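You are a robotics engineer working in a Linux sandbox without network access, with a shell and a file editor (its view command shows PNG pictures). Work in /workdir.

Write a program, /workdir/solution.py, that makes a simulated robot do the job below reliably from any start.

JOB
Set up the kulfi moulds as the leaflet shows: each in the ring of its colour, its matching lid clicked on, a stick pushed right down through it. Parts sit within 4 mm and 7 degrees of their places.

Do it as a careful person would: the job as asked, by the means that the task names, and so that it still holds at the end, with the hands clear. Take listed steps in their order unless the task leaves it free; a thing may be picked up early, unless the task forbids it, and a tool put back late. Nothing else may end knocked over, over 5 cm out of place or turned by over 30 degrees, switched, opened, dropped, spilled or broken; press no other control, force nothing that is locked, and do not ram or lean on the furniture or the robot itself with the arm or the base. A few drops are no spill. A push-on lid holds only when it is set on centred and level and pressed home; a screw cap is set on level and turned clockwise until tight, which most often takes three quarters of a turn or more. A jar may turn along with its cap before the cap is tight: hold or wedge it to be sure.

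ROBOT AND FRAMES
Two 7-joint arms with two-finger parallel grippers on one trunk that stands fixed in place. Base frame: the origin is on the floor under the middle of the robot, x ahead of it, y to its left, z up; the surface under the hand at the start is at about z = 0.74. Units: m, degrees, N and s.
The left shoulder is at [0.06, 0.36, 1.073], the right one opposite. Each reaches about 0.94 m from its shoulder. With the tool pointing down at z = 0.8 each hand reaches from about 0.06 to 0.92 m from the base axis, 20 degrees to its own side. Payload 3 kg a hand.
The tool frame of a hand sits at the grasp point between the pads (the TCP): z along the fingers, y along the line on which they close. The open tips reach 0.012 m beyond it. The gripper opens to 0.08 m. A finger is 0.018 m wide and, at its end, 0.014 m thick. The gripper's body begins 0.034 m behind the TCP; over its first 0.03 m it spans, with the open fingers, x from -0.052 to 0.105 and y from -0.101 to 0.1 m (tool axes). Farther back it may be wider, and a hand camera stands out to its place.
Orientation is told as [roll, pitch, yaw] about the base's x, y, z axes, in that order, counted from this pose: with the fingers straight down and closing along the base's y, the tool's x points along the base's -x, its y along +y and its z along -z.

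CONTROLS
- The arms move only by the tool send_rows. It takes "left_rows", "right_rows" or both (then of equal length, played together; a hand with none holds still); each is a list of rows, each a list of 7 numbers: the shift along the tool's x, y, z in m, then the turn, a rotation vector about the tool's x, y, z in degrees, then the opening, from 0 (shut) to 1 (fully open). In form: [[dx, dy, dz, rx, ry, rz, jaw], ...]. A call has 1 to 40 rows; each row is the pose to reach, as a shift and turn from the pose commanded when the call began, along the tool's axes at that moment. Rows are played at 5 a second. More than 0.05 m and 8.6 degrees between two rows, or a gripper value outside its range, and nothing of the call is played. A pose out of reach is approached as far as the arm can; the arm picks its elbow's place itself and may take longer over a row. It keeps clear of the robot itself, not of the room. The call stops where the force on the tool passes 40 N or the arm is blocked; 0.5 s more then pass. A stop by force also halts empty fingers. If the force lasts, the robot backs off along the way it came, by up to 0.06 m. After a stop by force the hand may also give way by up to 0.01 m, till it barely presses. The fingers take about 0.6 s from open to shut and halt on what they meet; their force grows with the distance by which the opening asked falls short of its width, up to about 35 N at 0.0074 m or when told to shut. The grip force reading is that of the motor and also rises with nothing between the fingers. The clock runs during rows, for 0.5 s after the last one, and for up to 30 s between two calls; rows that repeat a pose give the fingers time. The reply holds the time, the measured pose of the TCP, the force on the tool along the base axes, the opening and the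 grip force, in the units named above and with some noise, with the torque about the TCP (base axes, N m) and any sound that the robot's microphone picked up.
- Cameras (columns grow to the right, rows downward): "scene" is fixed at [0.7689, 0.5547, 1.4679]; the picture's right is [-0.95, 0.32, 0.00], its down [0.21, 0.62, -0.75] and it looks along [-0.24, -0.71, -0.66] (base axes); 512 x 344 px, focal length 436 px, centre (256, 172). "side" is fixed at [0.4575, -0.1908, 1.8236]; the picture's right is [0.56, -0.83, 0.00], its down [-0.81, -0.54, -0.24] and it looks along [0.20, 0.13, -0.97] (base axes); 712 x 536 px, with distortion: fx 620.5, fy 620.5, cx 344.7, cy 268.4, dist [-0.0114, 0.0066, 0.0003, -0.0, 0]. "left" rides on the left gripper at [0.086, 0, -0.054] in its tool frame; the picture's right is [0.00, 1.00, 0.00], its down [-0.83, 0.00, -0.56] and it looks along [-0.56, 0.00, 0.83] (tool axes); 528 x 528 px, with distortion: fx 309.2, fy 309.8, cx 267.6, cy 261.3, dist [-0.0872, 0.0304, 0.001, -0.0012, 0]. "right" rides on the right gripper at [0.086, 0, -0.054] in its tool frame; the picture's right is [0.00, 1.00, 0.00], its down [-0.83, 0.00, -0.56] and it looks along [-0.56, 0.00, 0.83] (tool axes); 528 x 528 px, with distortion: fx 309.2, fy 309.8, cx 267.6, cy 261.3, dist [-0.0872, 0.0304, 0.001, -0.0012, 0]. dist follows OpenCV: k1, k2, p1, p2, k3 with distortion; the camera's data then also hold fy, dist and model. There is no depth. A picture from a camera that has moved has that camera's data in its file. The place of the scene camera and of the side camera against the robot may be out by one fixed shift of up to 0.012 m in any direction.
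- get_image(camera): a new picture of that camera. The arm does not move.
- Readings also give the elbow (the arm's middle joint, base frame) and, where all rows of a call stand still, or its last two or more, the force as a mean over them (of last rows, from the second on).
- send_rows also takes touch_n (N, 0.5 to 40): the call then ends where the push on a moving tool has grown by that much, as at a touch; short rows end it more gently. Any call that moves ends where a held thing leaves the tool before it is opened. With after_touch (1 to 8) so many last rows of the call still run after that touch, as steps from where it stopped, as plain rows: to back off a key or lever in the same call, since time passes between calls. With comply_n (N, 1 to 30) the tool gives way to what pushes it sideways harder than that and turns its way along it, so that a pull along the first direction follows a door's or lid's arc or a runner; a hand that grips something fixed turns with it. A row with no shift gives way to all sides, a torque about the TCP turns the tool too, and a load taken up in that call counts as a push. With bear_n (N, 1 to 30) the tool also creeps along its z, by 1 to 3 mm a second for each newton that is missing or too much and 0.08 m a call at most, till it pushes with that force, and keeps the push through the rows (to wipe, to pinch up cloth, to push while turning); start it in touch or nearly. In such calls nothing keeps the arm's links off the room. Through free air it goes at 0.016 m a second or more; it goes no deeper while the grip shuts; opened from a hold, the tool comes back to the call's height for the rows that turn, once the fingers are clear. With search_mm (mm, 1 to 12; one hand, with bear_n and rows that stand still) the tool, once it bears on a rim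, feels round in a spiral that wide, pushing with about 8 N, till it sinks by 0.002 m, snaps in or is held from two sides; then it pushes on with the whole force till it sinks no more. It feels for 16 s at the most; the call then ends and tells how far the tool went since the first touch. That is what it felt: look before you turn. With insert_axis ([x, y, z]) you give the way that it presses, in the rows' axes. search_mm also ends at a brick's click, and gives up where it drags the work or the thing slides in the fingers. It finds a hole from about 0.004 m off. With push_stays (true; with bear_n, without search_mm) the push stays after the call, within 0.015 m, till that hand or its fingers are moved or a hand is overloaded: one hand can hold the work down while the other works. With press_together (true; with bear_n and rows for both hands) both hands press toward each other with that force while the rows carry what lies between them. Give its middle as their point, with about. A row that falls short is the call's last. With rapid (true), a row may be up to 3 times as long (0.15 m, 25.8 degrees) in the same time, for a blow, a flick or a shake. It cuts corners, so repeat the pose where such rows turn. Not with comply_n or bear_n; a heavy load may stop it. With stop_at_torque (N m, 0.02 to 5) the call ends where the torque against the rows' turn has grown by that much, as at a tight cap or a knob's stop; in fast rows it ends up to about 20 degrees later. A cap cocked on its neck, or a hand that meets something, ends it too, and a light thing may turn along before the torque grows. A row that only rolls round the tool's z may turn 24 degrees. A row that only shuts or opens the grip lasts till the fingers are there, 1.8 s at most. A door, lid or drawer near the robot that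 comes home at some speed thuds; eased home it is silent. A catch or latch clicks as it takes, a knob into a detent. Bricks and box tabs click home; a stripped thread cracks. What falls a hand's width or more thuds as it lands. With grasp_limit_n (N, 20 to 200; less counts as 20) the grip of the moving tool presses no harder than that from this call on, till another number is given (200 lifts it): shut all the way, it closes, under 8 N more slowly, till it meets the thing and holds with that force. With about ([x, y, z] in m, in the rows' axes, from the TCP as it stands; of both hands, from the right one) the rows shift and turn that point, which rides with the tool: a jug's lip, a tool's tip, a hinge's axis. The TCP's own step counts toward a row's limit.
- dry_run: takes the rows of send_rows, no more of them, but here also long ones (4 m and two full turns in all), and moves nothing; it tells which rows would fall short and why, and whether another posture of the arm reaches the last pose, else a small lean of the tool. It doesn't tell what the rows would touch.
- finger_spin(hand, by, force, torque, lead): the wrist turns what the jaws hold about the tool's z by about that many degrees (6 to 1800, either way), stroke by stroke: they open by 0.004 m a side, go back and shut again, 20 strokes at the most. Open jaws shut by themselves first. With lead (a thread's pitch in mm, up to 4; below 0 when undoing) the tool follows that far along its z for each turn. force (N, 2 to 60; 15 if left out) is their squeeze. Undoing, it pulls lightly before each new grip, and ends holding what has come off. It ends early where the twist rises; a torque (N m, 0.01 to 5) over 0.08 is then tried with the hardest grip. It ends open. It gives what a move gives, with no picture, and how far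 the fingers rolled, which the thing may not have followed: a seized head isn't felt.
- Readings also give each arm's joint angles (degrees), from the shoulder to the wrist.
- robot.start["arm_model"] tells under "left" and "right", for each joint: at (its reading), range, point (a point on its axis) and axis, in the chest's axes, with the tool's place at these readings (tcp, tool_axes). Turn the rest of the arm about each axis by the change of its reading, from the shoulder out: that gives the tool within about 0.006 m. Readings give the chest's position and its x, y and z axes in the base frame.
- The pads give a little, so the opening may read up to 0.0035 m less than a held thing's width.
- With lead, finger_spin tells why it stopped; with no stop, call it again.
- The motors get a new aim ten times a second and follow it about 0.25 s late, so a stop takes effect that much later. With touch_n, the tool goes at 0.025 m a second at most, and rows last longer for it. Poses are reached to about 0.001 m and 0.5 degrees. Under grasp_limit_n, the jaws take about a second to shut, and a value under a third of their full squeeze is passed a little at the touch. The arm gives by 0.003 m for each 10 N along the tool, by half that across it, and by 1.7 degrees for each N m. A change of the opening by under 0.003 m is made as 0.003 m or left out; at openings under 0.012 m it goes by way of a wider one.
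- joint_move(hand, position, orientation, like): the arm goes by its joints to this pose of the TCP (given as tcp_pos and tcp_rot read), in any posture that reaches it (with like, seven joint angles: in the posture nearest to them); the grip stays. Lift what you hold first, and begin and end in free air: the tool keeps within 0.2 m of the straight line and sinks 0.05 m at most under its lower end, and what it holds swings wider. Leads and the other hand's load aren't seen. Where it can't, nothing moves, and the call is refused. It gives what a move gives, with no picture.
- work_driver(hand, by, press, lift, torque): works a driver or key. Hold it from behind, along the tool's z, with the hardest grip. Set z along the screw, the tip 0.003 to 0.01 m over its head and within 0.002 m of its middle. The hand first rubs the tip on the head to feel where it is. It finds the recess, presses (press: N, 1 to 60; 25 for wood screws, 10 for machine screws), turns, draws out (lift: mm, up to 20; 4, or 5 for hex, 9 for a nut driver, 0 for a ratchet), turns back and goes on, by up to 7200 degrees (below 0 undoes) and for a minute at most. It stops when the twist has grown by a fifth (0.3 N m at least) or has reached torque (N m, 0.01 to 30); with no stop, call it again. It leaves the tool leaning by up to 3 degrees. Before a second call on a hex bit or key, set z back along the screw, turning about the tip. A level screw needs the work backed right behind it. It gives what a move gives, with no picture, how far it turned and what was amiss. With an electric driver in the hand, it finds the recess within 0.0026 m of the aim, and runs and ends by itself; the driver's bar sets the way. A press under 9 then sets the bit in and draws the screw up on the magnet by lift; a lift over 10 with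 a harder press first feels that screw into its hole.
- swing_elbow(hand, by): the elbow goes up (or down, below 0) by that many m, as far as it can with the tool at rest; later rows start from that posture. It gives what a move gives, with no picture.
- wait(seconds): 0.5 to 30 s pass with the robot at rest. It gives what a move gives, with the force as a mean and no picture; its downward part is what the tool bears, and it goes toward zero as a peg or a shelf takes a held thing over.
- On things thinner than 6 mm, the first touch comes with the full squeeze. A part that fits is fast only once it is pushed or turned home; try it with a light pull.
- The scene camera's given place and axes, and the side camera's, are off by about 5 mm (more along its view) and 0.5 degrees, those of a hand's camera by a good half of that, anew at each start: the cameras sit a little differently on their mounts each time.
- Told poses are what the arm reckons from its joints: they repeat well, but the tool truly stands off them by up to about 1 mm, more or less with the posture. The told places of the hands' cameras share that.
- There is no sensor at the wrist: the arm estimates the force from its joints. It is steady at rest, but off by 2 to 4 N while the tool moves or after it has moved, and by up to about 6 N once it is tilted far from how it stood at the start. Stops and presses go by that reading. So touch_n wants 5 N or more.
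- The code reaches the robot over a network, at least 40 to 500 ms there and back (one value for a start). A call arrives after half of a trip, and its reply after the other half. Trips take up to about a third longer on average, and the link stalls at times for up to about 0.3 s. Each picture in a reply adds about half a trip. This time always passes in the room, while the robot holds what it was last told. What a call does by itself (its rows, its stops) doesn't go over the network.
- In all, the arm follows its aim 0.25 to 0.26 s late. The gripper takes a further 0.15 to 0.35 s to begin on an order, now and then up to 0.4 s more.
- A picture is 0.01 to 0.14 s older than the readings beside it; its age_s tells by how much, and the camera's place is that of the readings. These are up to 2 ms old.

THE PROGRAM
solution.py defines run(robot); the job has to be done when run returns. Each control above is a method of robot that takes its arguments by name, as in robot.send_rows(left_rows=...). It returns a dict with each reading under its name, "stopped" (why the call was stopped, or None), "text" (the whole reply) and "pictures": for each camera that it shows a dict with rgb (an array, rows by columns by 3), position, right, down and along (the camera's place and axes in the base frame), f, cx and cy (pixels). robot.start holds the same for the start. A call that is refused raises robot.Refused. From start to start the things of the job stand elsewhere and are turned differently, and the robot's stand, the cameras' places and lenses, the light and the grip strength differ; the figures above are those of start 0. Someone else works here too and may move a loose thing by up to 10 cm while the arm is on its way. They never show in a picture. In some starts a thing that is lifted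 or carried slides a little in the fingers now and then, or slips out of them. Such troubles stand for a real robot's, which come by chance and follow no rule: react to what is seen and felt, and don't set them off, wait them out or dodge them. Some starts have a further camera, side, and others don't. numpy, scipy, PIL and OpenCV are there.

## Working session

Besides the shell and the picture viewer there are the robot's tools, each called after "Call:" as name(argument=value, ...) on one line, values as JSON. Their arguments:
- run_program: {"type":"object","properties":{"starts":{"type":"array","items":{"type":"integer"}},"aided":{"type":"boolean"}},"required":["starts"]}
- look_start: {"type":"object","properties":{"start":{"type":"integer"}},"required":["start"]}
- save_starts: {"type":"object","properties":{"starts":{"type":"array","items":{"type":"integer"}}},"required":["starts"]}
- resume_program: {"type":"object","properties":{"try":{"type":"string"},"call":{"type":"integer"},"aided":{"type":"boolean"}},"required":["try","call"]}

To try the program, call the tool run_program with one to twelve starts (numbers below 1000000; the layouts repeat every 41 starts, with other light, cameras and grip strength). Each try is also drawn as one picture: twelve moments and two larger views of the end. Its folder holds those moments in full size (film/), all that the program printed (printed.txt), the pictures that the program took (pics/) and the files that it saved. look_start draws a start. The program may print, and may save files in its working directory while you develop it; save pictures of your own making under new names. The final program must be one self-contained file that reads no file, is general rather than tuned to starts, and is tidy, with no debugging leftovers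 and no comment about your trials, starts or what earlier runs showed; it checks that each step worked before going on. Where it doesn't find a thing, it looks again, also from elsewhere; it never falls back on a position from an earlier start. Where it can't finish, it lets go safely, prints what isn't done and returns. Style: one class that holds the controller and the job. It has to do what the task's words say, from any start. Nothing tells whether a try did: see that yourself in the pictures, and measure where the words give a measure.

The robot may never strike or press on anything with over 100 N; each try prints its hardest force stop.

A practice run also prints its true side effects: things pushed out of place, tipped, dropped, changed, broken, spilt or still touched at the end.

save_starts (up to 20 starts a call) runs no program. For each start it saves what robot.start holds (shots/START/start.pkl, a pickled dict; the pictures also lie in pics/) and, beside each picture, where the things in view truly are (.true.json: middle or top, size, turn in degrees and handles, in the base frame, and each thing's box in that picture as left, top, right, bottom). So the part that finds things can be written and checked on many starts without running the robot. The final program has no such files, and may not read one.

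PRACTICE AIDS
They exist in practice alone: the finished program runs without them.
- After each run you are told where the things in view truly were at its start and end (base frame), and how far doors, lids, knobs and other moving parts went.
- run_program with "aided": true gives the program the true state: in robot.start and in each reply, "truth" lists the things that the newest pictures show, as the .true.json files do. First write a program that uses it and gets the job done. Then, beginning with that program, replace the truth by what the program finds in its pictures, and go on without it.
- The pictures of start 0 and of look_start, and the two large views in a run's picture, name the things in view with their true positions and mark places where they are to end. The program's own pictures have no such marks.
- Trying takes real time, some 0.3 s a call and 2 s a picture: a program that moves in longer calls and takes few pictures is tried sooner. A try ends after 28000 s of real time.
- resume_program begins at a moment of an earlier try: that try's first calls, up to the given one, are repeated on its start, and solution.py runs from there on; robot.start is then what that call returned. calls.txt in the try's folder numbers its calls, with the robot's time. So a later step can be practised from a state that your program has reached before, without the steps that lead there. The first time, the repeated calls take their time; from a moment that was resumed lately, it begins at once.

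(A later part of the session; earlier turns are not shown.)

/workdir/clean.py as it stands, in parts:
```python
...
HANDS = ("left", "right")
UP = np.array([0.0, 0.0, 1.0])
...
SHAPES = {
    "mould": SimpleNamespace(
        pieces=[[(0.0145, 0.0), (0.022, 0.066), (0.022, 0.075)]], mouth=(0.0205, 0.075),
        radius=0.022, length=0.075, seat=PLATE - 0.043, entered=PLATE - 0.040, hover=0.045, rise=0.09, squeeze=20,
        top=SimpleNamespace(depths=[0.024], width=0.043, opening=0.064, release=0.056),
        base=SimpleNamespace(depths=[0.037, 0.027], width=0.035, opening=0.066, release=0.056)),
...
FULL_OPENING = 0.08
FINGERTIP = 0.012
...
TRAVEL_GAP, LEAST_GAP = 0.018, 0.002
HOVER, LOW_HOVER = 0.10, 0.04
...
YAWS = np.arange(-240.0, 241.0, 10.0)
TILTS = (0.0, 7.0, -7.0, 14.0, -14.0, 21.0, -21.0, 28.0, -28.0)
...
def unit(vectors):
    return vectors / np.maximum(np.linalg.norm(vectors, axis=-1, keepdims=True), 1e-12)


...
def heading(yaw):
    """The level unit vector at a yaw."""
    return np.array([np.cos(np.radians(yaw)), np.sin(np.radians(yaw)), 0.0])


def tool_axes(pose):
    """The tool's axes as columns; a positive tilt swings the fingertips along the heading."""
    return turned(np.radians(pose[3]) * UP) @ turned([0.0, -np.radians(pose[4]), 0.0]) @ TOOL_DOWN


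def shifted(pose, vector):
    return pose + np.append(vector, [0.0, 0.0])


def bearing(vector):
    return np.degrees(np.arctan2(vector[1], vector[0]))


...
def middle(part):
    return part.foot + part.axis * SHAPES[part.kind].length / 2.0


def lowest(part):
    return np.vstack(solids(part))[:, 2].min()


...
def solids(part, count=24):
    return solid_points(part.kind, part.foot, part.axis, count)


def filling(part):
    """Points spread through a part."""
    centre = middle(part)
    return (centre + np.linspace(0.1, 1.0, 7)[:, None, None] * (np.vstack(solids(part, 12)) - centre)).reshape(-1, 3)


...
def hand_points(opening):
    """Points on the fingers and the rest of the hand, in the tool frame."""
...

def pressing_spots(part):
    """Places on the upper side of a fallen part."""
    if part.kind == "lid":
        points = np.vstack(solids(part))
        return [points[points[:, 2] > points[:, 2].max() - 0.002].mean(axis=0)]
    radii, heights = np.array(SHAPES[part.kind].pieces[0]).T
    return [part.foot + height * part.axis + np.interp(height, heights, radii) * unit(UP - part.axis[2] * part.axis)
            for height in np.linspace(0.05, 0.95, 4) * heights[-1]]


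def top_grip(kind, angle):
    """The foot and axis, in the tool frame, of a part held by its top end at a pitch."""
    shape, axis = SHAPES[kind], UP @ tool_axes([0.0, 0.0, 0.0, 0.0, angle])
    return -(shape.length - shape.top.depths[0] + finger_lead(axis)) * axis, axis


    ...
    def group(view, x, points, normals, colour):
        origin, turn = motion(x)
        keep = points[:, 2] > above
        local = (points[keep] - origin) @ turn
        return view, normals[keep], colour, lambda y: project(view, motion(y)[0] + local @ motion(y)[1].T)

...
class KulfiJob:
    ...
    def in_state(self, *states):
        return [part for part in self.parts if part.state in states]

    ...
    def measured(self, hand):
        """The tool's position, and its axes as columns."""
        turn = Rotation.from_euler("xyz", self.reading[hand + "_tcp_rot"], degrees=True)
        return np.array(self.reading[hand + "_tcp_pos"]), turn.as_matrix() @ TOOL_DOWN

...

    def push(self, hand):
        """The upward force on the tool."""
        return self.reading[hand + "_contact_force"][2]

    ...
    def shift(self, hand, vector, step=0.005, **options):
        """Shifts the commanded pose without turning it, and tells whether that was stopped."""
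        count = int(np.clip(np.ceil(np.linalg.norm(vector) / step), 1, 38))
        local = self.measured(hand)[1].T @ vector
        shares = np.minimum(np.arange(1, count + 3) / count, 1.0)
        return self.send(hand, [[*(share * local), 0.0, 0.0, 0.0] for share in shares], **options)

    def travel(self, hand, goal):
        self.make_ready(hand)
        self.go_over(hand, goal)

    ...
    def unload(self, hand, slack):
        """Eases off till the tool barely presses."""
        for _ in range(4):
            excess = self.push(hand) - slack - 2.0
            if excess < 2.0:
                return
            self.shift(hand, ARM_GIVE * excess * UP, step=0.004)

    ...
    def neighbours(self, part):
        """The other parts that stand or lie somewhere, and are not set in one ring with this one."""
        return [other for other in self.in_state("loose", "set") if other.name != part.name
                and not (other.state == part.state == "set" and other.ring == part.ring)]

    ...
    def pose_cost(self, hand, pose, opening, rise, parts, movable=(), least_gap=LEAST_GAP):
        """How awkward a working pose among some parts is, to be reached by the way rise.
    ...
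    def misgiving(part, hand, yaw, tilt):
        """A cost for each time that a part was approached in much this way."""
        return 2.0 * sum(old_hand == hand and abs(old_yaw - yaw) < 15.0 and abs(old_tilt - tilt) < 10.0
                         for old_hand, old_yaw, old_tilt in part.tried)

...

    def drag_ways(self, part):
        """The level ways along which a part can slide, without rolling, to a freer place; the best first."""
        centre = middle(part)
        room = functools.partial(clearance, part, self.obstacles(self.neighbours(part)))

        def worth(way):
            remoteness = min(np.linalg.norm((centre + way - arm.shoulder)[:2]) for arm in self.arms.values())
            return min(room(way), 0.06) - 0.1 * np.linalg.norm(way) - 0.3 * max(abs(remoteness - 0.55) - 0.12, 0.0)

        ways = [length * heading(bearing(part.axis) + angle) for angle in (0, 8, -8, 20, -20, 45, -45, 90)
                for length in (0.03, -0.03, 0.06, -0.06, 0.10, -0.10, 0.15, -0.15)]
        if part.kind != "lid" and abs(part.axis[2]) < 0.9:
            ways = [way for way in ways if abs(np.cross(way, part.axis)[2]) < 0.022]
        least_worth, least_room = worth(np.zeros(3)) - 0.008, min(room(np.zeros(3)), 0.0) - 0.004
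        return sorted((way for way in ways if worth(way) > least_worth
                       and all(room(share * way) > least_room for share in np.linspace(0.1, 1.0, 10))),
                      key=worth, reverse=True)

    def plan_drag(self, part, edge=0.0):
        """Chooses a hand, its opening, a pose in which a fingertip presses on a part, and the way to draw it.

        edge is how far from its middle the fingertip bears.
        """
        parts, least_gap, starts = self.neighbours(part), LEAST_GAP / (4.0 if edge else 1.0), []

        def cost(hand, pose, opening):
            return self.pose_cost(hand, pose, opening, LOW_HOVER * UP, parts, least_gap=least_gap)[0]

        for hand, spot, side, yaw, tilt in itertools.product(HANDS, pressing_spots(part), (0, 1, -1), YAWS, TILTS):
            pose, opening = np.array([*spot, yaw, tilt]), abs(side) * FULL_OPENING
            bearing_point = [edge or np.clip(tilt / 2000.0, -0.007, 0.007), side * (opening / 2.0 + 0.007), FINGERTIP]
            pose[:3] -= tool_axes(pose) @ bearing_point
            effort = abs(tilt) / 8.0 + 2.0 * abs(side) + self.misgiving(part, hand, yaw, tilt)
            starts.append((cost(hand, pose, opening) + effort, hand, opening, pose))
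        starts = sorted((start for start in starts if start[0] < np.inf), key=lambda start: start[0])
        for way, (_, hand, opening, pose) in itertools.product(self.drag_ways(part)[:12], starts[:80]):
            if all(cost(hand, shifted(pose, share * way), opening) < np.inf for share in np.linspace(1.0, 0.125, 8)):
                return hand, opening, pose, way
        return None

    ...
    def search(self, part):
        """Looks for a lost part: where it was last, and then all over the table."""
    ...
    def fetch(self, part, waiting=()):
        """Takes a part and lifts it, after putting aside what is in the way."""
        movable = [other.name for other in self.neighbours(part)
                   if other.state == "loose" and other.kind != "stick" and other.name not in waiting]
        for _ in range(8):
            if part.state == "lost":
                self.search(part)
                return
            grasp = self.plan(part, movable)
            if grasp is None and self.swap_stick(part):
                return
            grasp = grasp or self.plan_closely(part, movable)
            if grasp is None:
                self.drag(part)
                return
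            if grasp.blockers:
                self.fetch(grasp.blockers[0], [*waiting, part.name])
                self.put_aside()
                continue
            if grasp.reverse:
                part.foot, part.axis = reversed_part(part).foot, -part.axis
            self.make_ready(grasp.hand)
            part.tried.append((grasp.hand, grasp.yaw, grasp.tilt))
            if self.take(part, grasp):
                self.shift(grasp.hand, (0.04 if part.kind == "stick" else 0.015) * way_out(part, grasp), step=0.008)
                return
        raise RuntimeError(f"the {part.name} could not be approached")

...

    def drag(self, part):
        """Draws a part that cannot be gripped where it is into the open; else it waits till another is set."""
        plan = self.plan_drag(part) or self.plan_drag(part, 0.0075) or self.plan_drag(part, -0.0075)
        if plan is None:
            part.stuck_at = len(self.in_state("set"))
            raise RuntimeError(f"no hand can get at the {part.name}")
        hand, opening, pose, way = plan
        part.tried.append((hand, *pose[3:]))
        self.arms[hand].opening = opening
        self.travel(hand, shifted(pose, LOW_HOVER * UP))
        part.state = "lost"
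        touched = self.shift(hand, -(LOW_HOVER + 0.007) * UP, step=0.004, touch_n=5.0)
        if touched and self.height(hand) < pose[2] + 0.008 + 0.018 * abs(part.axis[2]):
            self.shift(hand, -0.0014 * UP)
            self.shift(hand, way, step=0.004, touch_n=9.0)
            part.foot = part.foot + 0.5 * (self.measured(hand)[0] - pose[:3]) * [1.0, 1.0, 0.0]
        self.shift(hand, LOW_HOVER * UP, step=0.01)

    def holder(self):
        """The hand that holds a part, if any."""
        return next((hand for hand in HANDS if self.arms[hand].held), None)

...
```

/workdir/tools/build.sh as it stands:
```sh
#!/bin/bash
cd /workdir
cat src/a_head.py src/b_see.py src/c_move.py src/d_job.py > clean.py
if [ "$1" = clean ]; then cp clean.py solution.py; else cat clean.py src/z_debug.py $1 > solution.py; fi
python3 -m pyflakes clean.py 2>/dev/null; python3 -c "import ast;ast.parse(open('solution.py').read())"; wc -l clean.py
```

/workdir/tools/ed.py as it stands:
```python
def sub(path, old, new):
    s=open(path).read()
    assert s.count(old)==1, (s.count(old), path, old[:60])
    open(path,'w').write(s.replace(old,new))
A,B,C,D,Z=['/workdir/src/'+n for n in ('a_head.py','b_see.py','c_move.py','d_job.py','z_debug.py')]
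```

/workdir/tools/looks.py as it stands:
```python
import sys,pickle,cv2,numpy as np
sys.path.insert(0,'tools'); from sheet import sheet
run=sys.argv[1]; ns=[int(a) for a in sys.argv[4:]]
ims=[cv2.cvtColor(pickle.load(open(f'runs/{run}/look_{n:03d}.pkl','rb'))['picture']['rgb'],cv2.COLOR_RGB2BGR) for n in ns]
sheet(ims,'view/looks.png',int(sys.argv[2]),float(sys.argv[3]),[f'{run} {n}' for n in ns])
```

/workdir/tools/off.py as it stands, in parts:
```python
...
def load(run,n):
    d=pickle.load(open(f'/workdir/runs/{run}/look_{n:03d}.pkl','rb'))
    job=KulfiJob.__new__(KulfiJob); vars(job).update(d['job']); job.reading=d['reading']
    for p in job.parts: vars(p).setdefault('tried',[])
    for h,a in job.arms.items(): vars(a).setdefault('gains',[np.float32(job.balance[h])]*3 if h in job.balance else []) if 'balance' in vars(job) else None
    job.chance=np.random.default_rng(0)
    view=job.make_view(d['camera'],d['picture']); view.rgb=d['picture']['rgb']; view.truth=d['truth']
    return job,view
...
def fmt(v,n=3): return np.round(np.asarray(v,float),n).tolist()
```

```bash
cd /workdir; grep -n "" runs/023_start13/log.txt | sed -n '/DRAG 0.0/,$p' | grep -v " send " | cut -c1-170 | awk '/look/{printf "%s ",$4; next}{print ""; print}' | head -30; grep -n "" runs/023_start13/log.txt | sed -n '/DRAG 0.0/,$p' | head -24 | cut -c1-170
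```

```text
794:DRAG 0.0 blue ring's stick loose [0.7801, -0.0242, 0.7511] lean 92 az 91 err [-21.9, 3.8, 0.1] true tilt 90 ('right', 0.08, [0.7708, -0.1262, 0.7683, 170.0, 7.0], [-0

796:1056.5 UNTWISTED left [-8.0, 35.0, 45.0, 106.0, -40.0, 40.0, 28.0] -> [7.0, -7.0, -11.0, 125.0, -2.0, 62.0, -3.0]

798:1058.6 PARKED left [-8.0, 35.0, 45.0, 106.0, -40.0, 40.0, 28.0] -> [-0.0, -35.0, -14.0, 154.0, -9.0, 60.0, -7.0] [0.3993, 0.4498, 1.0497, 0.0, -0.1]  
right right right right right right right right right 
823:SITS blue ring's stick False support 0.02 [148.5, -144.0, -4.2] lean 92.5 err [-21.9, 3.8, 0.1] true tilt 90
right right right right right right 
836:SITS blue ring's stick False support 0.12 [172.1, -146.9, -9.8] lean 88.6 err [1.3, 0.9, -1.2] true tilt 90
right right right right right right 
850:1147.9 PARKED right [29.0, 29.0, -10.0, 99.0, 6.0, 53.0, 36.0] -> [11.0, -38.0, -25.0, 154.0, -17.0, 61.0, -1.0] [0.3992, -0.45, 1.049, -0.0997, 0.2]  
left left left 
858:1163.8 PARKED left [-4.0, 44.0, 21.0, 75.0, -16.0, 64.0, -71.0] -> [-23.0, -34.0, 8.0, 155.0, 6.0, 60.0, -19.0] [0.399, 0.4497, 1.0487, 0.4005, -0.1]  
right right right right right right 
872:1188.5 PARKED right [44.0, 29.0, -26.0, 102.0, 16.0, 53.0, 29.0] -> [24.0, -42.0, -36.0, 153.0, -26.0, 66.0, 8.0] [0.3989, -0.4485, 1.0516, -0.4, -0.2]  
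left left left 
880:1205.1 UNTWISTED left [-33.0, 10.0, 48.0, 131.0, -11.0, 43.0, -70.0] -> [7.0, -6.0, -11.0, 125.0, -1.0, 62.0, -4.0]

882:1207.3 PARKED left [-33.0, 10.0, 48.0, 131.0, -11.0, 43.0, -70.0] -> [-0.0, -35.0, -14.0, 155.0, -9.0, 60.0, -7.0] [0.4004, 0.4498, 1.0493, 0.2997, 0.2]  
right right right right right right 
896:1231.6 PARKED right [31.0, 28.0, -36.0, 107.0, 20.0, 52.0, 26.0] -> [23.0, -42.0, -36.0, 154.0, -26.0, 64.0, 6.0] [0.3998, -0.451, 1.0489, 0.3, -0.0]  
left left left 
904:1246.6 PARKED left [13.0, 49.0, -37.0, 73.0, 29.0, 67.0, 65.0] -> [23.0, -42.0, -36.0, 154.0, -26.0, 65.0, 6.0] [0.3997, 0.4509, 1.0499, -0.1993, 0.4]  
right right right right right right 
918:1271.6 UNTWISTED right [39.0, 38.0, -48.0, 98.0, 33.0, 59.0, 19.0] -> [9.0, -7.0, -13.0, 125.0, -2.0, 62.0, -3.0]

920:1273.7 PARKED right [39.0, 38.0, -48.0, 98.0, 33.0, 59.0, 19.0] -> [1.0, -35.0, -15.0, 154.0, -10.0, 60.0, -7.0] [0.3999, -0.4501, 1.0498, -0.0005, -0.1]  
left 
924:1283.5 UNTWISTED left [52.0, 17.0, -65.0, 130.0, 22.0, 45.0, -94.0] -> [12.0, -7.0, -16.0, 125.0, -2.0, 62.0, -3.0]
794:DRAG 0.0 blue ring's stick loose [0.7801, -0.0242, 0.7511] lean 92 az 91 err [-21.9, 3.8, 0.1] true tilt 90 ('right', 0.08, [0.7708, -0.1262, 0.7683, 170.0, 7.0], [-0
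795:1053.8  send l 14 [0.5684, 0.4, 1.0797] [0.1, 0.4] F [0.4, -0.7, -0.3] w 0.0197 0.0 q [-54.0, -10.0, 47.0, 125.0, 8.0, 62.0, -11.0]    
796:1056.5 UNTWISTED left [-8.0, 35.0, 45.0, 106.0, -40.0, 40.0, 28.0] -> [7.0, -7.0, -11.0, 125.0, -2.0, 62.0, -3.0]
797:1058.6  send l 7 [0.3993, 0.4498, 1.0497] [0.0, -0.1] F [2.5, -0.4, 0.7] w 0.0197 0.2 q [-0.0, -35.0, -14.0, 154.0, -9.0, 60.0, -7.0]    
798:1058.6 PARKED left [-8.0, 35.0, 45.0, 106.0, -40.0, 40.0, 28.0] -> [-0.0, -35.0, -14.0, 154.0, -9.0, 60.0, -7.0] [0.3993, 0.4498, 1.0497, 0.0, -0.1]  
799:1062.6  send r 16 [0.6577, -0.2245, 0.9145] [118.4, 4.7] F [-1.0, -0.4, -0.5] w 0.08 0.1 q [7.0, 23.0, 5.0, 112.0, 3.0, 48.0, -109.0]    
800:1064.9  send r 8 [0.7717, -0.1267, 0.8555] [169.9, 7.0] F [-0.3, -1.3, -1.9] w 0.08 0.0 q [9.0, 56.0, 13.0, 64.0, -8.0, 67.0, -149.0]    
801:1066.6  send r 5 [0.771, -0.126, 0.8087] [169.9, 6.8] F [0.5, -1.4, 0.2] w 0.08 0.0 q [10.0, 60.0, 13.0, 63.0, -9.0, 64.0, -149.0]    
802:1070.1  send r 14 [0.7706, -0.1263, 0.7622] [169.9, 6.7] F [2.7, -2.3, 0.8] w 0.08 0.0 q [10.0, 66.0, 12.0, 60.0, -10.0, 61.0, -149.0]  5.0  
803:1072.0  send r 6 [0.771, -0.1261, 0.8013] [169.9, 6.8] F [1.3, -0.9, -1.9] w 0.08 0.1 q [10.0, 61.0, 13.0, 62.0, -9.0, 63.0, -149.0]    
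804:1073.5  send r 4 [0.7705, -0.1259, 0.868] [169.9, 6.7] F [1.6, 0.5, 0.2] w 0.08 0.0 q [9.0, 55.0, 14.0, 64.0, -9.0, 68.0, -148.0]    
805:1075.3  send r 5 [0.7667, -0.0144, 0.9384] [145.0, 0.2] F [1.6, -1.6, -1.0] w 0.08 0.1 q [21.0, 57.0, 10.0, 50.0, -9.0, 74.0, -116.0]    
806:1075.3  look 143 right
807:1078.8  send r 12 [0.7767, -0.024, 0.9792] [64.9, 0.4] F [2.2, -1.0, 0.0] w 0.08 0.0 q [25.0, 57.0, -0.0, 44.0, 0.0, 79.0, -40.0]    
808:1078.8  look 144 right
809:1082.4  send r 12 [0.7865, -0.0342, 0.9396] [-15.1, -0.0] F [0.6, -2.1, -0.6] w 0.08 0.1 q [28.0, 61.0, -10.0, 43.0, 9.0, 77.0, 37.0]    
810:1082.4  look 145 right
811:1084.5  send r 2 [0.7821, -0.0237, 0.9381] [-14.1, -0.1] F [1.4, -2.9, -0.2] w 0.08 0.1 q [29.0, 61.0, -10.0, 42.0, 9.0, 77.0, 36.0]    
812:1084.5  look 146 right
813:1088.0  send r 12 [0.772, -0.016, 0.9792] [65.6, -0.0] F [1.5, -1.7, -1.6] w 0.08 0.0 q [27.0, 57.0, -3.0, 44.0, 2.0, 79.0, -41.0]    
814:1088.0  look 147 right
815:1091.5  send r 12 [0.7719, -0.002, 0.9388] [145.6, 0.1] F [1.1, -0.6, 0.4] w 0.08 0.1 q [23.0, 61.0, 8.0, 42.0, -7.0, 77.0, -117.0]    
816:1091.5  look 148 right
817:1094.3  send r 5 [0.6514, -0.0021, 0.9395] [150.0, -0.3] F [1.1, -2.6, -0.7] w 0.08 0.1 q [22.0, 33.0, 12.0, 92.0, -8.0, 56.0, -114.0]    
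```

```bash
cd /workdir; python3 tools/looks.py 023_start13 3 0.8 143 144 145 146 147 148
```

```text
(no output)
```

View /workdir/view/looks.png

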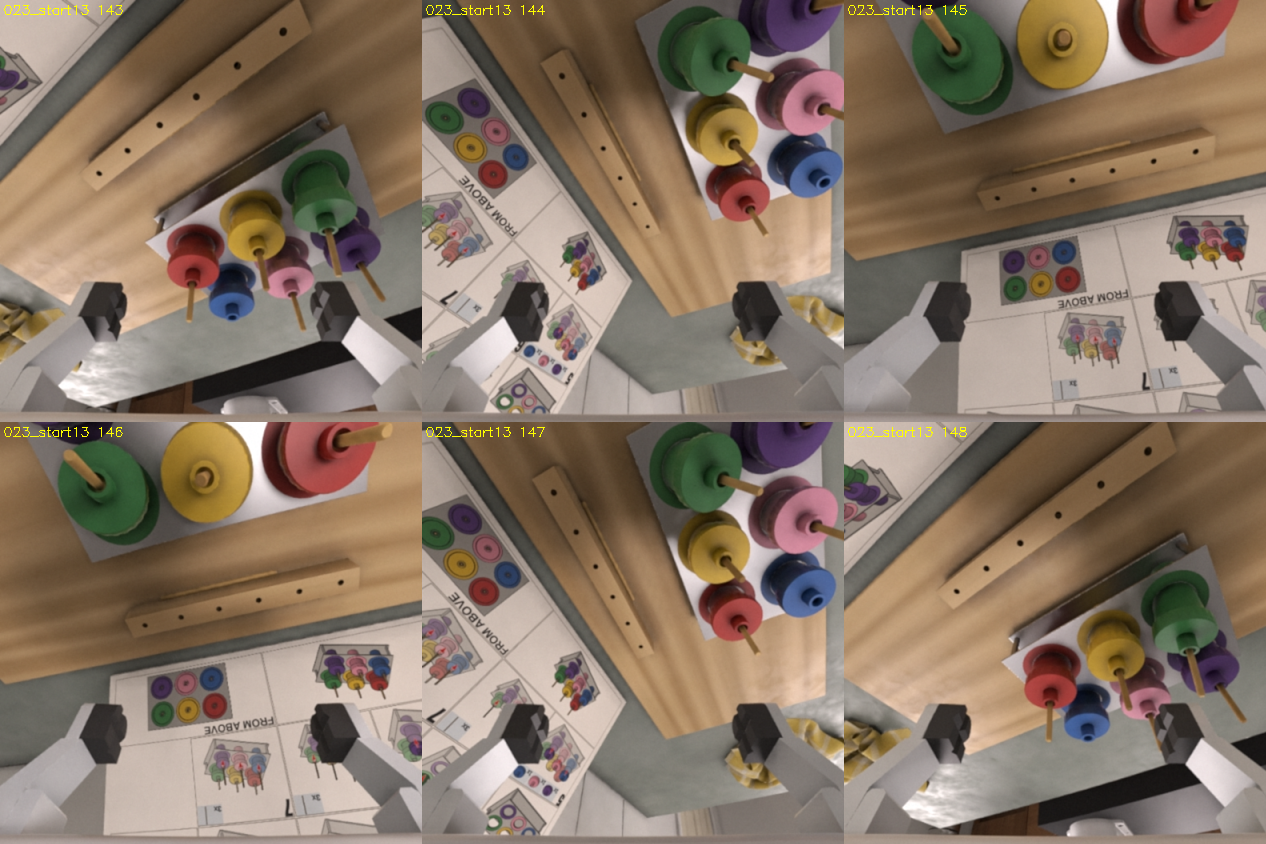

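```bash
cd /workdir; python3 - <<'EOF'
import glob,re,os,numpy as np
n=0
for d in sorted(glob.glob('runs/0*_start*')):
    f=d+'/log.txt'
    if not os.path.exists(f): continue
    L=open(f).read().split('\n'); n+=1
    for i,l in enumerate(L):
        if 'SETBACK' in l and 'slipped' in l and not any('DROPPED' in x for x in L[max(0,i-4):i]):
            snd=[x for x in L[max(0,i-3):i] if ' send ' in x][-1:]
            nxt=[x for x in L[i+1:i+200] if x.startswith('SEARCHED')][:1]
            print(os.path.basename(d),l.strip()[:45],'|',snd and re.search(r'\[.*?\] \[.*?\]',snd[0]).group(0),'|',nxt and nxt[0][9:90])
print(n)
EOF
ls runs | cut -c1-3 | uniq -c
```

```text
010_start5 150.9 SETBACK the purple ring's mould slipped | [0.6719, 0.0615, 0.9223] [-24.6, 0.0] | purple ring's mould loose [0.6834, 0.1171, 0.7865] lean 3 az 121 err [0.4, -1.9, 
010_start8 437.3 SETBACK the blue ring's lid slipped out | [0.6168, -0.2994, 0.897] [40.0, 0.1] | blue ring's lid loose [0.6167, -0.3006, 0.7626] lean 2 az 63 err [0.7, 0.4, 1.6] 
010_start9 93.2 SETBACK the yellow ring's mould slipped  | [0.5278, 0.1227, 0.9033] [-40.1, 0.2] | yellow ring's mould loose [0.5272, 0.1218, 0.7864] lean 0 az -4 err [-0.8, -0.2, 
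010_start9 418.4 SETBACK the blue ring's lid slipped out | [0.5458, -0.1768, 0.9044] [20.3, -0.0] | blue ring's lid loose [0.538, -0.2184, 0.7626] lean 1 az -56 err [-0.0, -0.4, 1.6
011_start15 122.5 SETBACK the red ring's mould slipped ou | [0.7603, 0.1125, 0.9183] [-40.0, 7.1] | red ring's mould loose [0.8487, 0.1358, 0.7677] lean 85 az -11 err [-0.3, -1.2, 0
011_start16 60.7 SETBACK the green ring's mould slipped o | [0.6383, 0.3184, 0.9175] [-0.1, 0.2] | green ring's mould loose [0.639, 0.3804, 0.7678] lean 86 az 68 err [-1.0, 0.4, 0.
011_start19 565.5 SETBACK the red ring's stick slipped ou | [0.7659, -0.079, 0.8991] [40.0, 0.2] | red ring's stick loose [0.7659, -0.0794, 0.8108] lean 0 az 149 err [-0.1, -0.4, -
011_start21 533.5 SETBACK the purple ring's lid slipped o | [0.6647, -0.4518, 0.8828] [-10.0, 0.0] | purple ring's lid loose [0.664, -0.4523, 0.7622] lean 0 az 63 (no truth) 12s
012_start24 167.3 SETBACK the yellow ring's mould slipped | [0.5842, 0.0612, 0.9149] [40.2, -0.0] | yellow ring's mould loose [0.6129, 0.018, 0.768] lean 85 az -53 err [-1.1, 1.0, 1
012_start24 1225.9 SETBACK the pink ring's stick slipped  | [0.8146, -0.0985, 0.9] [29.9, 7.0] | pink ring's stick loose [0.8162, -0.1006, 0.8101] lean 3 az -48 err [-1.8, 1.4, -
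014_start15 270.7 SETBACK the green ring's lid slipped ou | [0.7067, -0.199, 0.8493] [60.3, 0.2] | green ring's lid loose [0.7093, -0.1999, 0.7626] lean 1 az 6 err [-0.7, 0.1, 1.6]
014_start17 635.5 SETBACK the blue ring's lid slipped out | [0.5677, -0.2472, 0.8659] [40.0, 0.2] | blue ring's lid loose [0.568, -0.2485, 0.7629] lean 1 az 64 err [1.0, 0.5, 1.9] t
014_start29 207.4 SETBACK the blue ring's mould slipped o | [0.6444, 0.019, 0.923] [-33.7, -0.1] | blue ring's mould loose [0.6195, 0.1938, 0.7681] lean 84 az 159 err [0.5, -0.2, 0
014_start29 409.0 SETBACK the purple ring's lid slipped o | [0.622, -0.289, 0.9005] [0.0, -0.1] | purple ring's lid loose [0.6397, -0.3443, 0.7625] lean 0 az -54 (no truth) 12s
014_start29 1473.9 SETBACK the yellow ring's stick slippe | [0.4693, 0.0003, 0.95] [89.8, 48.6] | yellow ring's stick loose [0.4865, 0.0278, 0.7432] lean 90 az -87 err [-0.5, -0.2
015_start17 327.0 SETBACK the pink ring's mould slipped o | [0.5831, -0.0538, 0.9172] [-39.7, -0.2] | pink ring's mould loose [0.5808, 0.0064, 0.7934] lean 3 az 113 err [-0.2, -0.6, 1
015_start24 182.9 SETBACK the purple ring's mould slipped | [0.7309, 0.0009, 0.9221] [29.9, 0.1] | purple ring's mould loose [0.7296, 0.0005, 0.7854] lean 0 az -24 err [-1.4, 0.5, 
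015_start24 787.2 SETBACK the pink ring's lid slipped out | [0.7994, -0.4629, 0.8507] [-9.9, -0.1] | pink ring's lid loose [0.7983, -0.462, 0.7623] lean 1 az 15 (no truth) 14s
015_start33 460.6 SETBACK the pink ring's lid slipped out | [0.6845, -0.234, 0.9082] [18.5, -0.1] | pink ring's lid loose [0.7075, -0.2785, 0.7629] lean 1 az -98 (no truth) 16s
015_start36 408.0 SETBACK the pink ring's lid slipped out | [0.7002, -0.1571, 0.9098] [22.1, 0.1] | pink ring's lid loose [0.7199, -0.2003, 0.7627] lean 0 az -24 (no truth) 15s
015_start37 553.6 SETBACK the pink ring's lid slipped out | [0.8031, -0.3663, 0.8819] [-0.4, -0.2] | pink ring's lid loose [0.8035, -0.3655, 0.7621] lean 1 az -23 (no truth) 14s
015_start38 1060.9 SETBACK the blue ring's stick slipped  | [0.7657, 0.1395, 0.9638] [-20.1, 0.0] | blue ring's stick loose [0.7654, 0.1395, 0.8115] lean 0 az 97 err [-0.6, -0.5, 0.
016_start38 216.3 SETBACK the blue ring's mould slipped o | [0.632, 0.2241, 0.9177] [-23.3, 0.3] | blue ring's mould loose [0.7003, 0.267, 0.7679] lean 85 az -1 err [0.3, -1.0, 0.9
016_start38 449.1 SETBACK the pink ring's lid slipped out | [0.7844, -0.2374, 0.8967] [9.6, 0.3] | pink ring's lid loose [0.7759, -0.2396, 0.7626] lean 0 az 148 (no truth) 11s
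016_start38 475.4 SETBACK the pink ring's lid slipped out | [0.7765, -0.2397, 0.8568] [10.3, -0.2] | pink ring's lid loose [0.7778, -0.2391, 0.7628] lean 0 az 28 (no truth) 12s
019_start57 92.8 SETBACK the yellow ring's mould slipped  | [0.5494, 0.2414, 0.9079] [-19.9, 0.1] | yellow ring's mould loose [0.4765, 0.0714, 0.7593] lean 84 az -150 err [-1.5, -0.
022_start60 219.2 SETBACK the red ring's mould slipped ou | [0.7256, 0.1002, 0.9188] [-19.9, 0.3] | red ring's mould loose [0.7308, 0.1509, 0.7688] lean 85 az 86 err [-1.2, -0.1, 0.
022_start62 192.5 SETBACK the purple ring's mould slipped | [0.6606, 0.0147, 0.9035] [29.9, 0.5] | purple ring's mould loose [0.6594, 0.0157, 0.7859] lean 0 az -15 err [-0.6, 0.7, 
023_start17 73.3 SETBACK the green ring's mould slipped o | [0.647, 0.1374, 0.9169] [-17.9, 0.1] | green ring's mould loose [0.6453, 0.1975, 0.7869] lean 4 az 74 err [-0.7, -1.5, 0
023_start21 277.2 SETBACK the blue ring's mould slipped o | [0.62, -0.029, 0.9172] [-32.6, 0.2] | blue ring's mould loose [0.6938, 0.0275, 0.7678] lean 85 az 13 err [-0.2, -0.5, 0
023_start25 1251.8 SETBACK the blue ring's stick slipped  | [0.7658, 0.1118, 0.7765] [-92.4, 11.2] | blue ring's stick loose [0.7651, 0.0588, 0.7486] lean 92 az 88 err [1.1, -1.2, -2
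023_start29 440.7 SETBACK the green ring's stick slipped  | [0.766, -0.2099, 0.9881] [49.9, 0.1] | green ring's stick loose [0.7663, -0.2106, 0.8115] lean 0 az -74 err [0.3, -0.6, 
023_start5 1390.4 SETBACK the purple ring's stick slippe | [0.4727, -0.0512, 0.9339] [33.0, 28.0] | purple ring's stick loose [0.4753, -0.0392, 0.7433] lean 91 az 36 err [-0.7, 0.8,
023_start9 507.2 SETBACK the blue ring's lid slipped out | [0.5268, -0.2735, 0.887] [9.8, 0.2] | blue ring's lid loose [0.527, -0.2739, 0.7627] lean 1 az 80 err [0.0, 0.1, 1.7] t
94
      1 003
      1 004
      1 005
      1 006
      4 007
      1 008
      2 009
      8 010
     12 011
      4 012
      1 013
     12 014
     12 015
     10 016
      1 017
      1 018
     12 019
     12 022
      8 023
```

```bash
cd /workdir; cp -r src src_v6; python3 - <<'EOF'
exec(open('tools/ed.py').read())
s=open(A).read()
i=s.index('def pressing_spots(part):'); j=s.index('def top_grip(')
s=s[:i]+'''def pushing_heights(part, along):
    """Heights at which a fingertip catches the rear of a fallen part, on a level way through its middle."""
    points = filling(part)
    points = points[np.abs((points - middle(part)) @ np.cross(UP, along)) < 0.009]
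    top = points[points @ along < (points @ along).min() + 0.008, 2].max()
    return sorted({max(top - depth, lowest(part) + 0.003) for depth in (0.011, 0.022)})


def behind(part, pose, opening, along):
    """A pose, drawn back on a level way till the hand is just behind a part."""
    frame = np.column_stack([along, np.cross(UP, along), UP])
    body = (np.vstack(solids(part)) - middle(part)) @ frame
    hand = (pose[:3] + hand_points(opening) @ tool_axes(pose).T - middle(part)) @ frame
    abreast = (np.abs(hand[:, 1]) < body[:, 1].max() + 0.003) & (hand[:, 2] < body[:, 2].max() + 0.003)
    return shifted(pose, along * (body[:, 0].min() - hand[abreast, 0].max(initial=0.0) - 0.007))


'''+s[j:]
open(A,'w').write(s)
s=open(C).read()
i=s.index('    def plan_drag(self')
s=s[:i]+'''    def plan_push(self, part, edge):
        """Chooses a hand, its opening, a pose with a fingertip behind a part, and the way to push it.

        edge is how far from its middle the fingertip bears.
        """
        parts, least_gap = self.neighbours(part), LEAST_GAP / (4.0 if edge else 1.0)

        def cost(hand, pose, opening):
            return self.pose_cost(hand, pose, opening, LOW_HOVER * UP, parts, least_gap=least_gap)[0]

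        @functools.lru_cache(maxsize=None)
        def starts(course):
            found, heights = [], pushing_heights(part, heading(course))
            for height, side, yaw, tilt in itertools.product(heights, (0, 1, -1), YAWS, TILTS[:5]):
                pose, opening = np.array([*middle(part)[:2], height, yaw, tilt]), abs(side) * FULL_OPENING
                pose[:3] -= tool_axes(pose) @ [edge or tilt / 2000.0, side * (opening / 2.0 + 0.007), FINGERTIP]
                pose = behind(part, pose, opening, heading(course))
                effort = abs(tilt) / 8.0 + 2.0 * abs(side) + 6.0 * abs(np.sin(np.radians(2.0 * (yaw - course))))
                found += [(cost(hand, pose, opening) + effort + self.misgiving(part, hand, yaw, tilt),
                           hand, opening, pose) for hand in HANDS]
            return sorted((start for start in found if start[0] < np.inf), key=lambda start: start[0])[:80]

        for way in self.push_ways(part)[:16]:
            for _, hand, opening, pose in starts(round(bearing(way))):
                if all(cost(hand, shifted(pose, share * way), opening) < np.inf for share in np.arange(8, 0, -1) / 8):
                    return hand, opening, pose, way
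        return None
'''
s=s.replace('def drag_ways','def push_ways')
open(C,'w').write(s)
s=open(D).read()
i=s.index('    def drag(self'); j=s.index('    def holder(self')
s=s[:i]+'''    def push_free(self, part):
        """Pushes a part that cannot be gripped where it is into the open; else it waits till another is set."""
        plan = self.plan_push(part, 0.0) or self.plan_push(part, 0.0075) or self.plan_push(part, -0.0075)
        if plan is None:
            part.stuck_at = len(self.in_state("set"))
            raise RuntimeError(f"no hand can get at the {part.name}")
        hand, opening, pose, way = plan
        part.tried.append((hand, *pose[3:]))
        self.arms[hand].opening = opening
        self.travel(hand, shifted(pose, LOW_HOVER * UP))
        part.state, slack = "lost", self.load(hand)
        if self.shift(hand, -(LOW_HOVER + 0.007 * (part.kind == "stick")) * UP, step=0.004, touch_n=5.0):
            self.unload(hand, slack)
        if self.height(hand) < pose[2] + 0.006:
            self.shift(hand, way, step=0.004, touch_n=9.0)
            part.foot = part.foot + 0.7 * (self.measured(hand)[0] - pose[:3]) * [1.0, 1.0, 0.0]
        self.shift(hand, LOW_HOVER * UP - 0.003 * unit(way), step=0.01)

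'''+s[j:]
s=s.replace('self.drag(part)','self.push_free(part)').replace('self.push(','self.load(')
open(D,'w').write(s)
s=open(C).read().replace('self.push(','self.load(').replace('def push(self','def load(self'); open(C,'w').write(s)
sub(Z,'''    def plan_drag(self, part, edge=0.0):
        t = _time.time(); p = super().plan_drag(part, edge)''','''    def plan_push(self, part, edge):
        t = _time.time(); p = super().plan_push(part, edge)''')
EOF
grep -n "load\b" src/[a-d]_*.py | head -30; tools/build.sh clean
cat > tools/t_push.py <<'EOF'
exec(open('/workdir/tools/off.py').read())
import re
from multiprocessing import Pool
cases=[]
for d in sorted(glob.glob('/workdir/runs/0*_start*')):
    f=d+'/log.txt'
    if not os.path.exists(f): continue
    L=open(f).read().split('\n')
    last=None
    for i,l in enumerate(L):
        if l.startswith('DRAG'):
            m=re.search(r"(\w+ ring's \w+) loose \[(.*?)\] lean (\d+) az (-?\d+)",l)
            n=[int(x.split()[2]) for x in L[i:] if ' look ' in x][:1]
            if not m or not n or not os.path.exists(d+'/look_%03d.pkl'%n[0]): continue
            key=(m.group(1),m.group(2))
            if key==last: continue
            last=key
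            cases.append((os.path.basename(d),n[0],m.group(1),eval(m.group(2)),float(m.group(3)),float(m.group(4)),'None' in l))
def one(c):
    run,n,name,mid,ln,az,none=c
    try: job,view=load(run,n)
    except Exception as e: return f'{run} {n} load fail {e}'
    part=[p for p in job.parts if p.name==name][0]
    part.axis=np.sin(np.radians(ln))*heading(az)+np.cos(np.radians(ln))*UP; part.foot=np.array(mid)-part.axis*SHAPES[part.kind].length/2; part.state='loose'; part.tried=[]
    t=time.time()
    for edge in (0.0,0.0075,-0.0075):
        p=job.plan_push(part,edge)
        if p: break
    return f"{run} {n} {name} {fmt(mid)} lean {ln} az {az} {'(old none)' if none else ''} -> edge {edge} {p and (p[0],p[1],fmt(p[2]),fmt(p[3]))} {time.time()-t:.0f}s"
with Pool(os.cpu_count()) as P:
    for r in P.imap(one,cases): print(r,flush=True)
EOF
nproc; OMP_NUM_THREADS=1 timeout 550 python3 tools/t_push.py
```

```text
src/c_move.py:18:    def load(self, hand):
src/c_move.py:162:    def unload(self, hand, slack):
src/c_move.py:165:            excess = self.load(hand) - slack - 2.0
src/c_move.py:200:        """The least height at which the hand and its load pass safely over all beneath a pose."""
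src/c_move.py:205:            load = pose[:3] + np.vstack(solid_points(arm.held.kind, *arm.grip, 12)) @ tool_axes(pose).T
src/c_move.py:206:            points = np.vstack([points, load - 0.5 * SHAPES[arm.held.kind].top.depths[0] * UP])
src/d_job.py:207:        flat, slack = grasp.hold is SHAPES["stick"].base and lean(part.axis) > 80.0, self.load(hand)
src/d_job.py:213:            self.unload(hand, slack)
src/d_job.py:229:        part.state, slack = "lost", self.load(hand)
src/d_job.py:231:            self.unload(hand, slack)
src/d_job.py:283:        load = carried(part, arm.grip, 0.0, tool_axes(pose))
src/d_job.py:284:        self.travel(hand, shifted(pose, -np.append(middle(load)[:2], lowest(load))))
src/d_job.py:285:        slack = self.load(hand)
src/d_job.py:287:        self.unload(hand, slack)
src/d_job.py:369:            height, force = self.height(hand), self.load(hand)
src/d_job.py:372:            stalled = height - self.height(hand) < 0.0008 and self.load(hand) > force + 2.0
src/d_job.py:373:            if stopped or self.load(hand) - slack > 31.0 or part.kind == "stick" and stalled and height < home + 0.003:
src/d_job.py:376:        self.unload(hand, slack)
src/d_job.py:385:        slack = self.load(hand)
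src/d_job.py:415:        home, slack = self.seat(part)[2] + length + FINGERTIP, self.load(hand)
1913 clean.py
2
012_start22 400 blue ring's stick [0.689, 0.078, 0.753] lean 84.0 az -87.0 (old none) -> edge -0.0075 ('right', 0.08, [0.723, -0.041, 0.76, 190.0, 14.0], [-0.006, 0.029, -0.0]) 60s
012_start23 95 yellow ring's stick [0.784, 0.004, 0.748] lean 89.0 az 106.0 (old none) -> edge -0.0075 None 11s
012_start23 100 red ring's stick [0.753, 0.019, 0.789] lean 53.0 az 176.0 (old none) -> edge -0.0075 None 2s
012_start23 114 yellow ring's stick [0.784, 0.004, 0.748] lean 89.0 az 106.0 (old none) -> edge -0.0075 None 14s
012_start23 114 red ring's stick [0.753, 0.019, 0.789] lean 53.0 az 176.0 (old none) -> edge -0.0075 None 2s
012_start23 119 pink ring's stick [0.749, 0.032, 0.794] lean 65.0 az -162.0 (old none) -> edge -0.0075 None 53s
012_start23 125 yellow ring's stick [0.784, 0.004, 0.748] lean 89.0 az 106.0 (old none) -> edge -0.0075 None 16s
012_start23 125 red ring's stick [0.753, 0.019, 0.789] lean 53.0 az 176.0 (old none) -> edge -0.0075 None 8s
012_start23 125 pink ring's stick [0.749, 0.032, 0.794] lean 65.0 az -162.0 (old none) -> edge 0.0075 ('left', 0.08, [0.842, 0.125, 0.778, -140.0, -14.0], [-0.027, -0.013, 0.0]) 22s
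012_start23 137 yellow ring's stick [0.752, 0.018, 0.79] lean 54.0 az 178.0 (old none) -> edge 0.0 ('right', 0.08, [0.826, -0.131, 0.788, -50.0, 7.0], [-0.02, 0.022, 0.0]) 1s
012_start23 137 red ring's stick [0.753, 0.033, 0.792] lean 65.0 az -162.0 (old none) -> edge 0.0 ('left', 0.08, [0.843, 0.129, 0.78, -140.0, -14.0], [-0.027, -0.013, 0.0]) 3s
012_start23 137 pink ring's stick [0.784, 0.005, 0.748] lean 83.0 az 108.0 (old none) -> edge -0.0075 None 19s
012_start23 152 yellow ring's stick [0.754, 0.034, 0.792] lean 64.0 az -162.0 (old none) -> edge 0.0 ('left', 0.08, [0.843, 0.129, 0.778, -140.0, -14.0], [-0.027, -0.013, 0.0]) 4s
012_start23 152 red ring's stick [0.738, 0.018, 0.8] lean 54.0 az 178.0 (old none) -> edge 0.0 ('right', 0.0, [0.843, -0.088, 0.799, 40.0, 14.0], [-0.02, 0.022, 0.0]) 1s
012_start23 152 pink ring's stick [0.784, 0.005, 0.748] lean 83.0 az 108.0 (old none) -> edge -0.0075 None 19s
014_start34 99 green ring's stick [0.741, -0.157, 0.796] lean 44.0 az 139.0  -> edge -0.0075 None 53s
014_start34 105 green ring's stick [0.743, -0.158, 0.796] lean 46.0 az 141.0  -> edge -0.0075 None 42s
014_start34 111 green ring's stick [0.743, -0.157, 0.795] lean 46.0 az 142.0  -> edge -0.0075 None 52s
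014_start34 114 green ring's stick [0.742, -0.157, 0.794] lean 46.0 az 143.0  -> edge -0.0075 None 50s
014_start34 117 green ring's stick [0.742, -0.156, 0.793] lean 45.0 az 144.0  -> edge 0.0075 ('right', 0.08, [0.704, -0.255, 0.798, -60.0, -7.0], [0.018, 0.024, -0.0]) 24s
014_start34 123 green ring's stick [0.743, -0.156, 0.795] lean 46.0 az 147.0  -> edge -0.0075 ('right', 0.08, [0.711, -0.258, 0.8, 120.0, 0.0], [0.016, 0.025, -0.0]) 38s
016_start36 111 pink ring's stick [0.801, -0.01, 0.758] lean 92.0 az -91.0 (old none) -> edge -0.0075 None 14s
016_start36 126 pink ring's stick [0.77, -0.01, 0.753] lean 90.0 az 87.0  -> edge 0.0 ('left', 0.08, [0.777, 0.114, 0.766, -180.0, 7.0], [-0.002, -0.03, -0.0]) 1s
016_start36 132 pink ring's stick [0.769, -0.02, 0.753] lean 91.0 az 87.0  -> edge 0.0 ('right', 0.08, [0.764, -0.145, 0.766, 170.0, 14.0], [0.002, 0.03, 0.0]) 5s
016_start36 135 pink ring's stick [0.778, -0.035, 0.748] lean 93.0 az 78.0  -> edge -0.0075 None 15s
016_start36 138 pink ring's stick [0.767, -0.044, 0.752] lean 93.0 az 78.0  -> edge 0.0 ('right', 0.08, [0.76, -0.169, 0.763, -10.0, -14.0], [0.002, 0.03, 0.0]) 6s
016_start36 144 pink ring's stick [0.771, -0.061, 0.752] lean 89.0 az -107.0  -> edge -0.0075 None 15s
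016_start42 127 blue ring's stick [0.614, 0.014, 0.799] lean 89.0 az -173.0  -> edge -0.0075 None 52s
016_start42 147 blue ring's stick [0.518, -0.012, 0.745] lean 90.0 az -90.0  -> edge 0.0 ('right', 0.08, [0.548, -0.131, 0.759, 40.0, 14.0], [-0.021, 0.056, -0.0]) 12s
016_start45 66 yellow ring's lid [0.827, -0.138, 0.774] lean 37.0 az -59.0  -> edge -0.0075 None 31s
016_start45 72 yellow ring's lid [0.819, -0.131, 0.761] lean 159.0 az 77.0 (old none) -> edge -0.0075 None 31s
023_start13 143 blue ring's stick [0.78, -0.024, 0.751] lean 92.0 az 91.0  -> edge 0.0075 ('right', 0.08, [0.786, -0.149, 0.762, 180.0, 7.0], [-0.009, 0.059, 0.0]) 8s
023_start25 133 blue ring's stick [0.769, 0.03, 0.753] lean 89.0 az -93.0  -> edge -0.0075 None 17s
023_start25 136 blue ring's stick [0.762, 0.032, 0.751] lean 91.0 az -97.0  -> edge 0.0 ('left', 0.08, [0.744, 0.153, 0.763, -150.0, 14.0], [0.007, -0.029, 0.0]) 9s
023_start25 139 blue ring's stick [0.774, 0.028, 0.753] lean 87.0 az 95.0  -> edge 0.0 ('left', 0.08, [0.776, 0.153, 0.763, -180.0, 7.0], [-0.003, -0.06, -0.0]) 4s
023_start25 145 blue ring's stick [0.783, 0.036, 0.75] lean 85.0 az 103.0  -> edge -0.0075 None 11s
023_start25 151 blue ring's stick [0.781, 0.05, 0.749] lean 84.0 az 104.0  -> edge -0.0075 None 11s
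023_start25 154 blue ring's stick [0.781, 0.05, 0.743] lean 90.0 az 102.0  -> edge -0.0075 None 11s
023_start29 181 pink ring's stick [0.686, -0.072, 0.75] lean 90.0 az -90.0 (old none) -> edge -0.0075 None 44s
023_start29 181 blue ring's stick [0.721, -0.048, 0.75] lean 91.0 az 109.0  -> edge 0.0 ('right', 0.0, [0.735, -0.132, 0.762, 180.0, 7.0], [-0.011, 0.059, 0.0]) 4s
023_start29 198 pink ring's stick [0.686, -0.072, 0.75] lean 90.0 az -90.0 (old none) -> edge -0.0075 None 46s
023_start5 21 yellow ring's mould [0.68, 0.124, 0.768] lean 85.0 az -16.0  -> edge 0.0 ('left', 0.08, [0.745, 0.162, 0.794, -10.0, 0.0], [-0.149, 0.021, -0.0]) 8s
023_start5 24 yellow ring's mould [0.68, 0.122, 0.769] lean 85.0 az -16.0  -> edge 0.0 ('left', 0.08, [0.744, 0.16, 0.795, -10.0, 0.0], [-0.149, 0.021, -0.0]) 9s
023_start5 27 yellow ring's mould [0.682, 0.126, 0.77] lean 87.0 az -5.0  -> edge 0.0 ('left', 0.08, [0.745, 0.159, 0.794, -10.0, 0.0], [-0.146, 0.034, -0.0]) 3s
023_start5 30 yellow ring's mould [0.685, 0.112, 0.768] lean 79.0 az 3.0  -> edge 0.0 ('right', 0.08, [0.52, 0.127, 0.765, 180.0, 7.0], [0.029, 0.006, 0.0]) 21s
023_start5 33 yellow ring's mould [0.684, 0.112, 0.769] lean 85.0 az 1.0  -> edge 0.0 ('right', 0.08, [0.696, 0.133, 0.796, 70.0, 14.0], [-0.15, -0.003, -0.0]) 6s
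023_start5 42 yellow ring's mould [0.684, 0.112, 0.768] lean 85.0 az 2.0  -> edge 0.0 ('right', 0.08, [0.696, 0.133, 0.796, 70.0, 14.0], [-0.15, -0.005, -0.0]) 11s
023_start5 45 yellow ring's mould [0.684, 0.112, 0.768] lean 84.0 az 2.0  -> edge 0.0 ('right', 0.08, [0.697, 0.134, 0.796, 70.0, 14.0], [-0.15, -0.005, -0.0]) 10s
023_start5 54 yellow ring's mould [0.683, 0.112, 0.768] lean 86.0 az 3.0  -> edge 0.0 ('right', 0.08, [0.514, 0.127, 0.771, 180.0, 14.0], [0.029, 0.006, 0.0]) 20s
023_start5 57 yellow ring's mould [0.682, 0.112, 0.768] lean 85.0 az 3.0  -> edge 0.0 ('left', 0.08, [0.513, 0.092, 0.78, -160.0, 14.0], [0.028, 0.012, 0.0]) 17s
023_start5 60 yellow ring's mould [0.683, 0.113, 0.767] lean 79.0 az 3.0  -> edge 0.0 ('left', 0.08, [0.57, 0.083, 0.775, -50.0, -14.0], [0.028, 0.012, 0.0]) 16s
023_start5 63 yellow ring's mould [0.682, 0.112, 0.768] lean 86.0 az 3.0  -> edge 0.0 ('left', 0.08, [0.569, 0.083, 0.78, -50.0, -14.0], [0.028, 0.012, 0.0]) 16s
```

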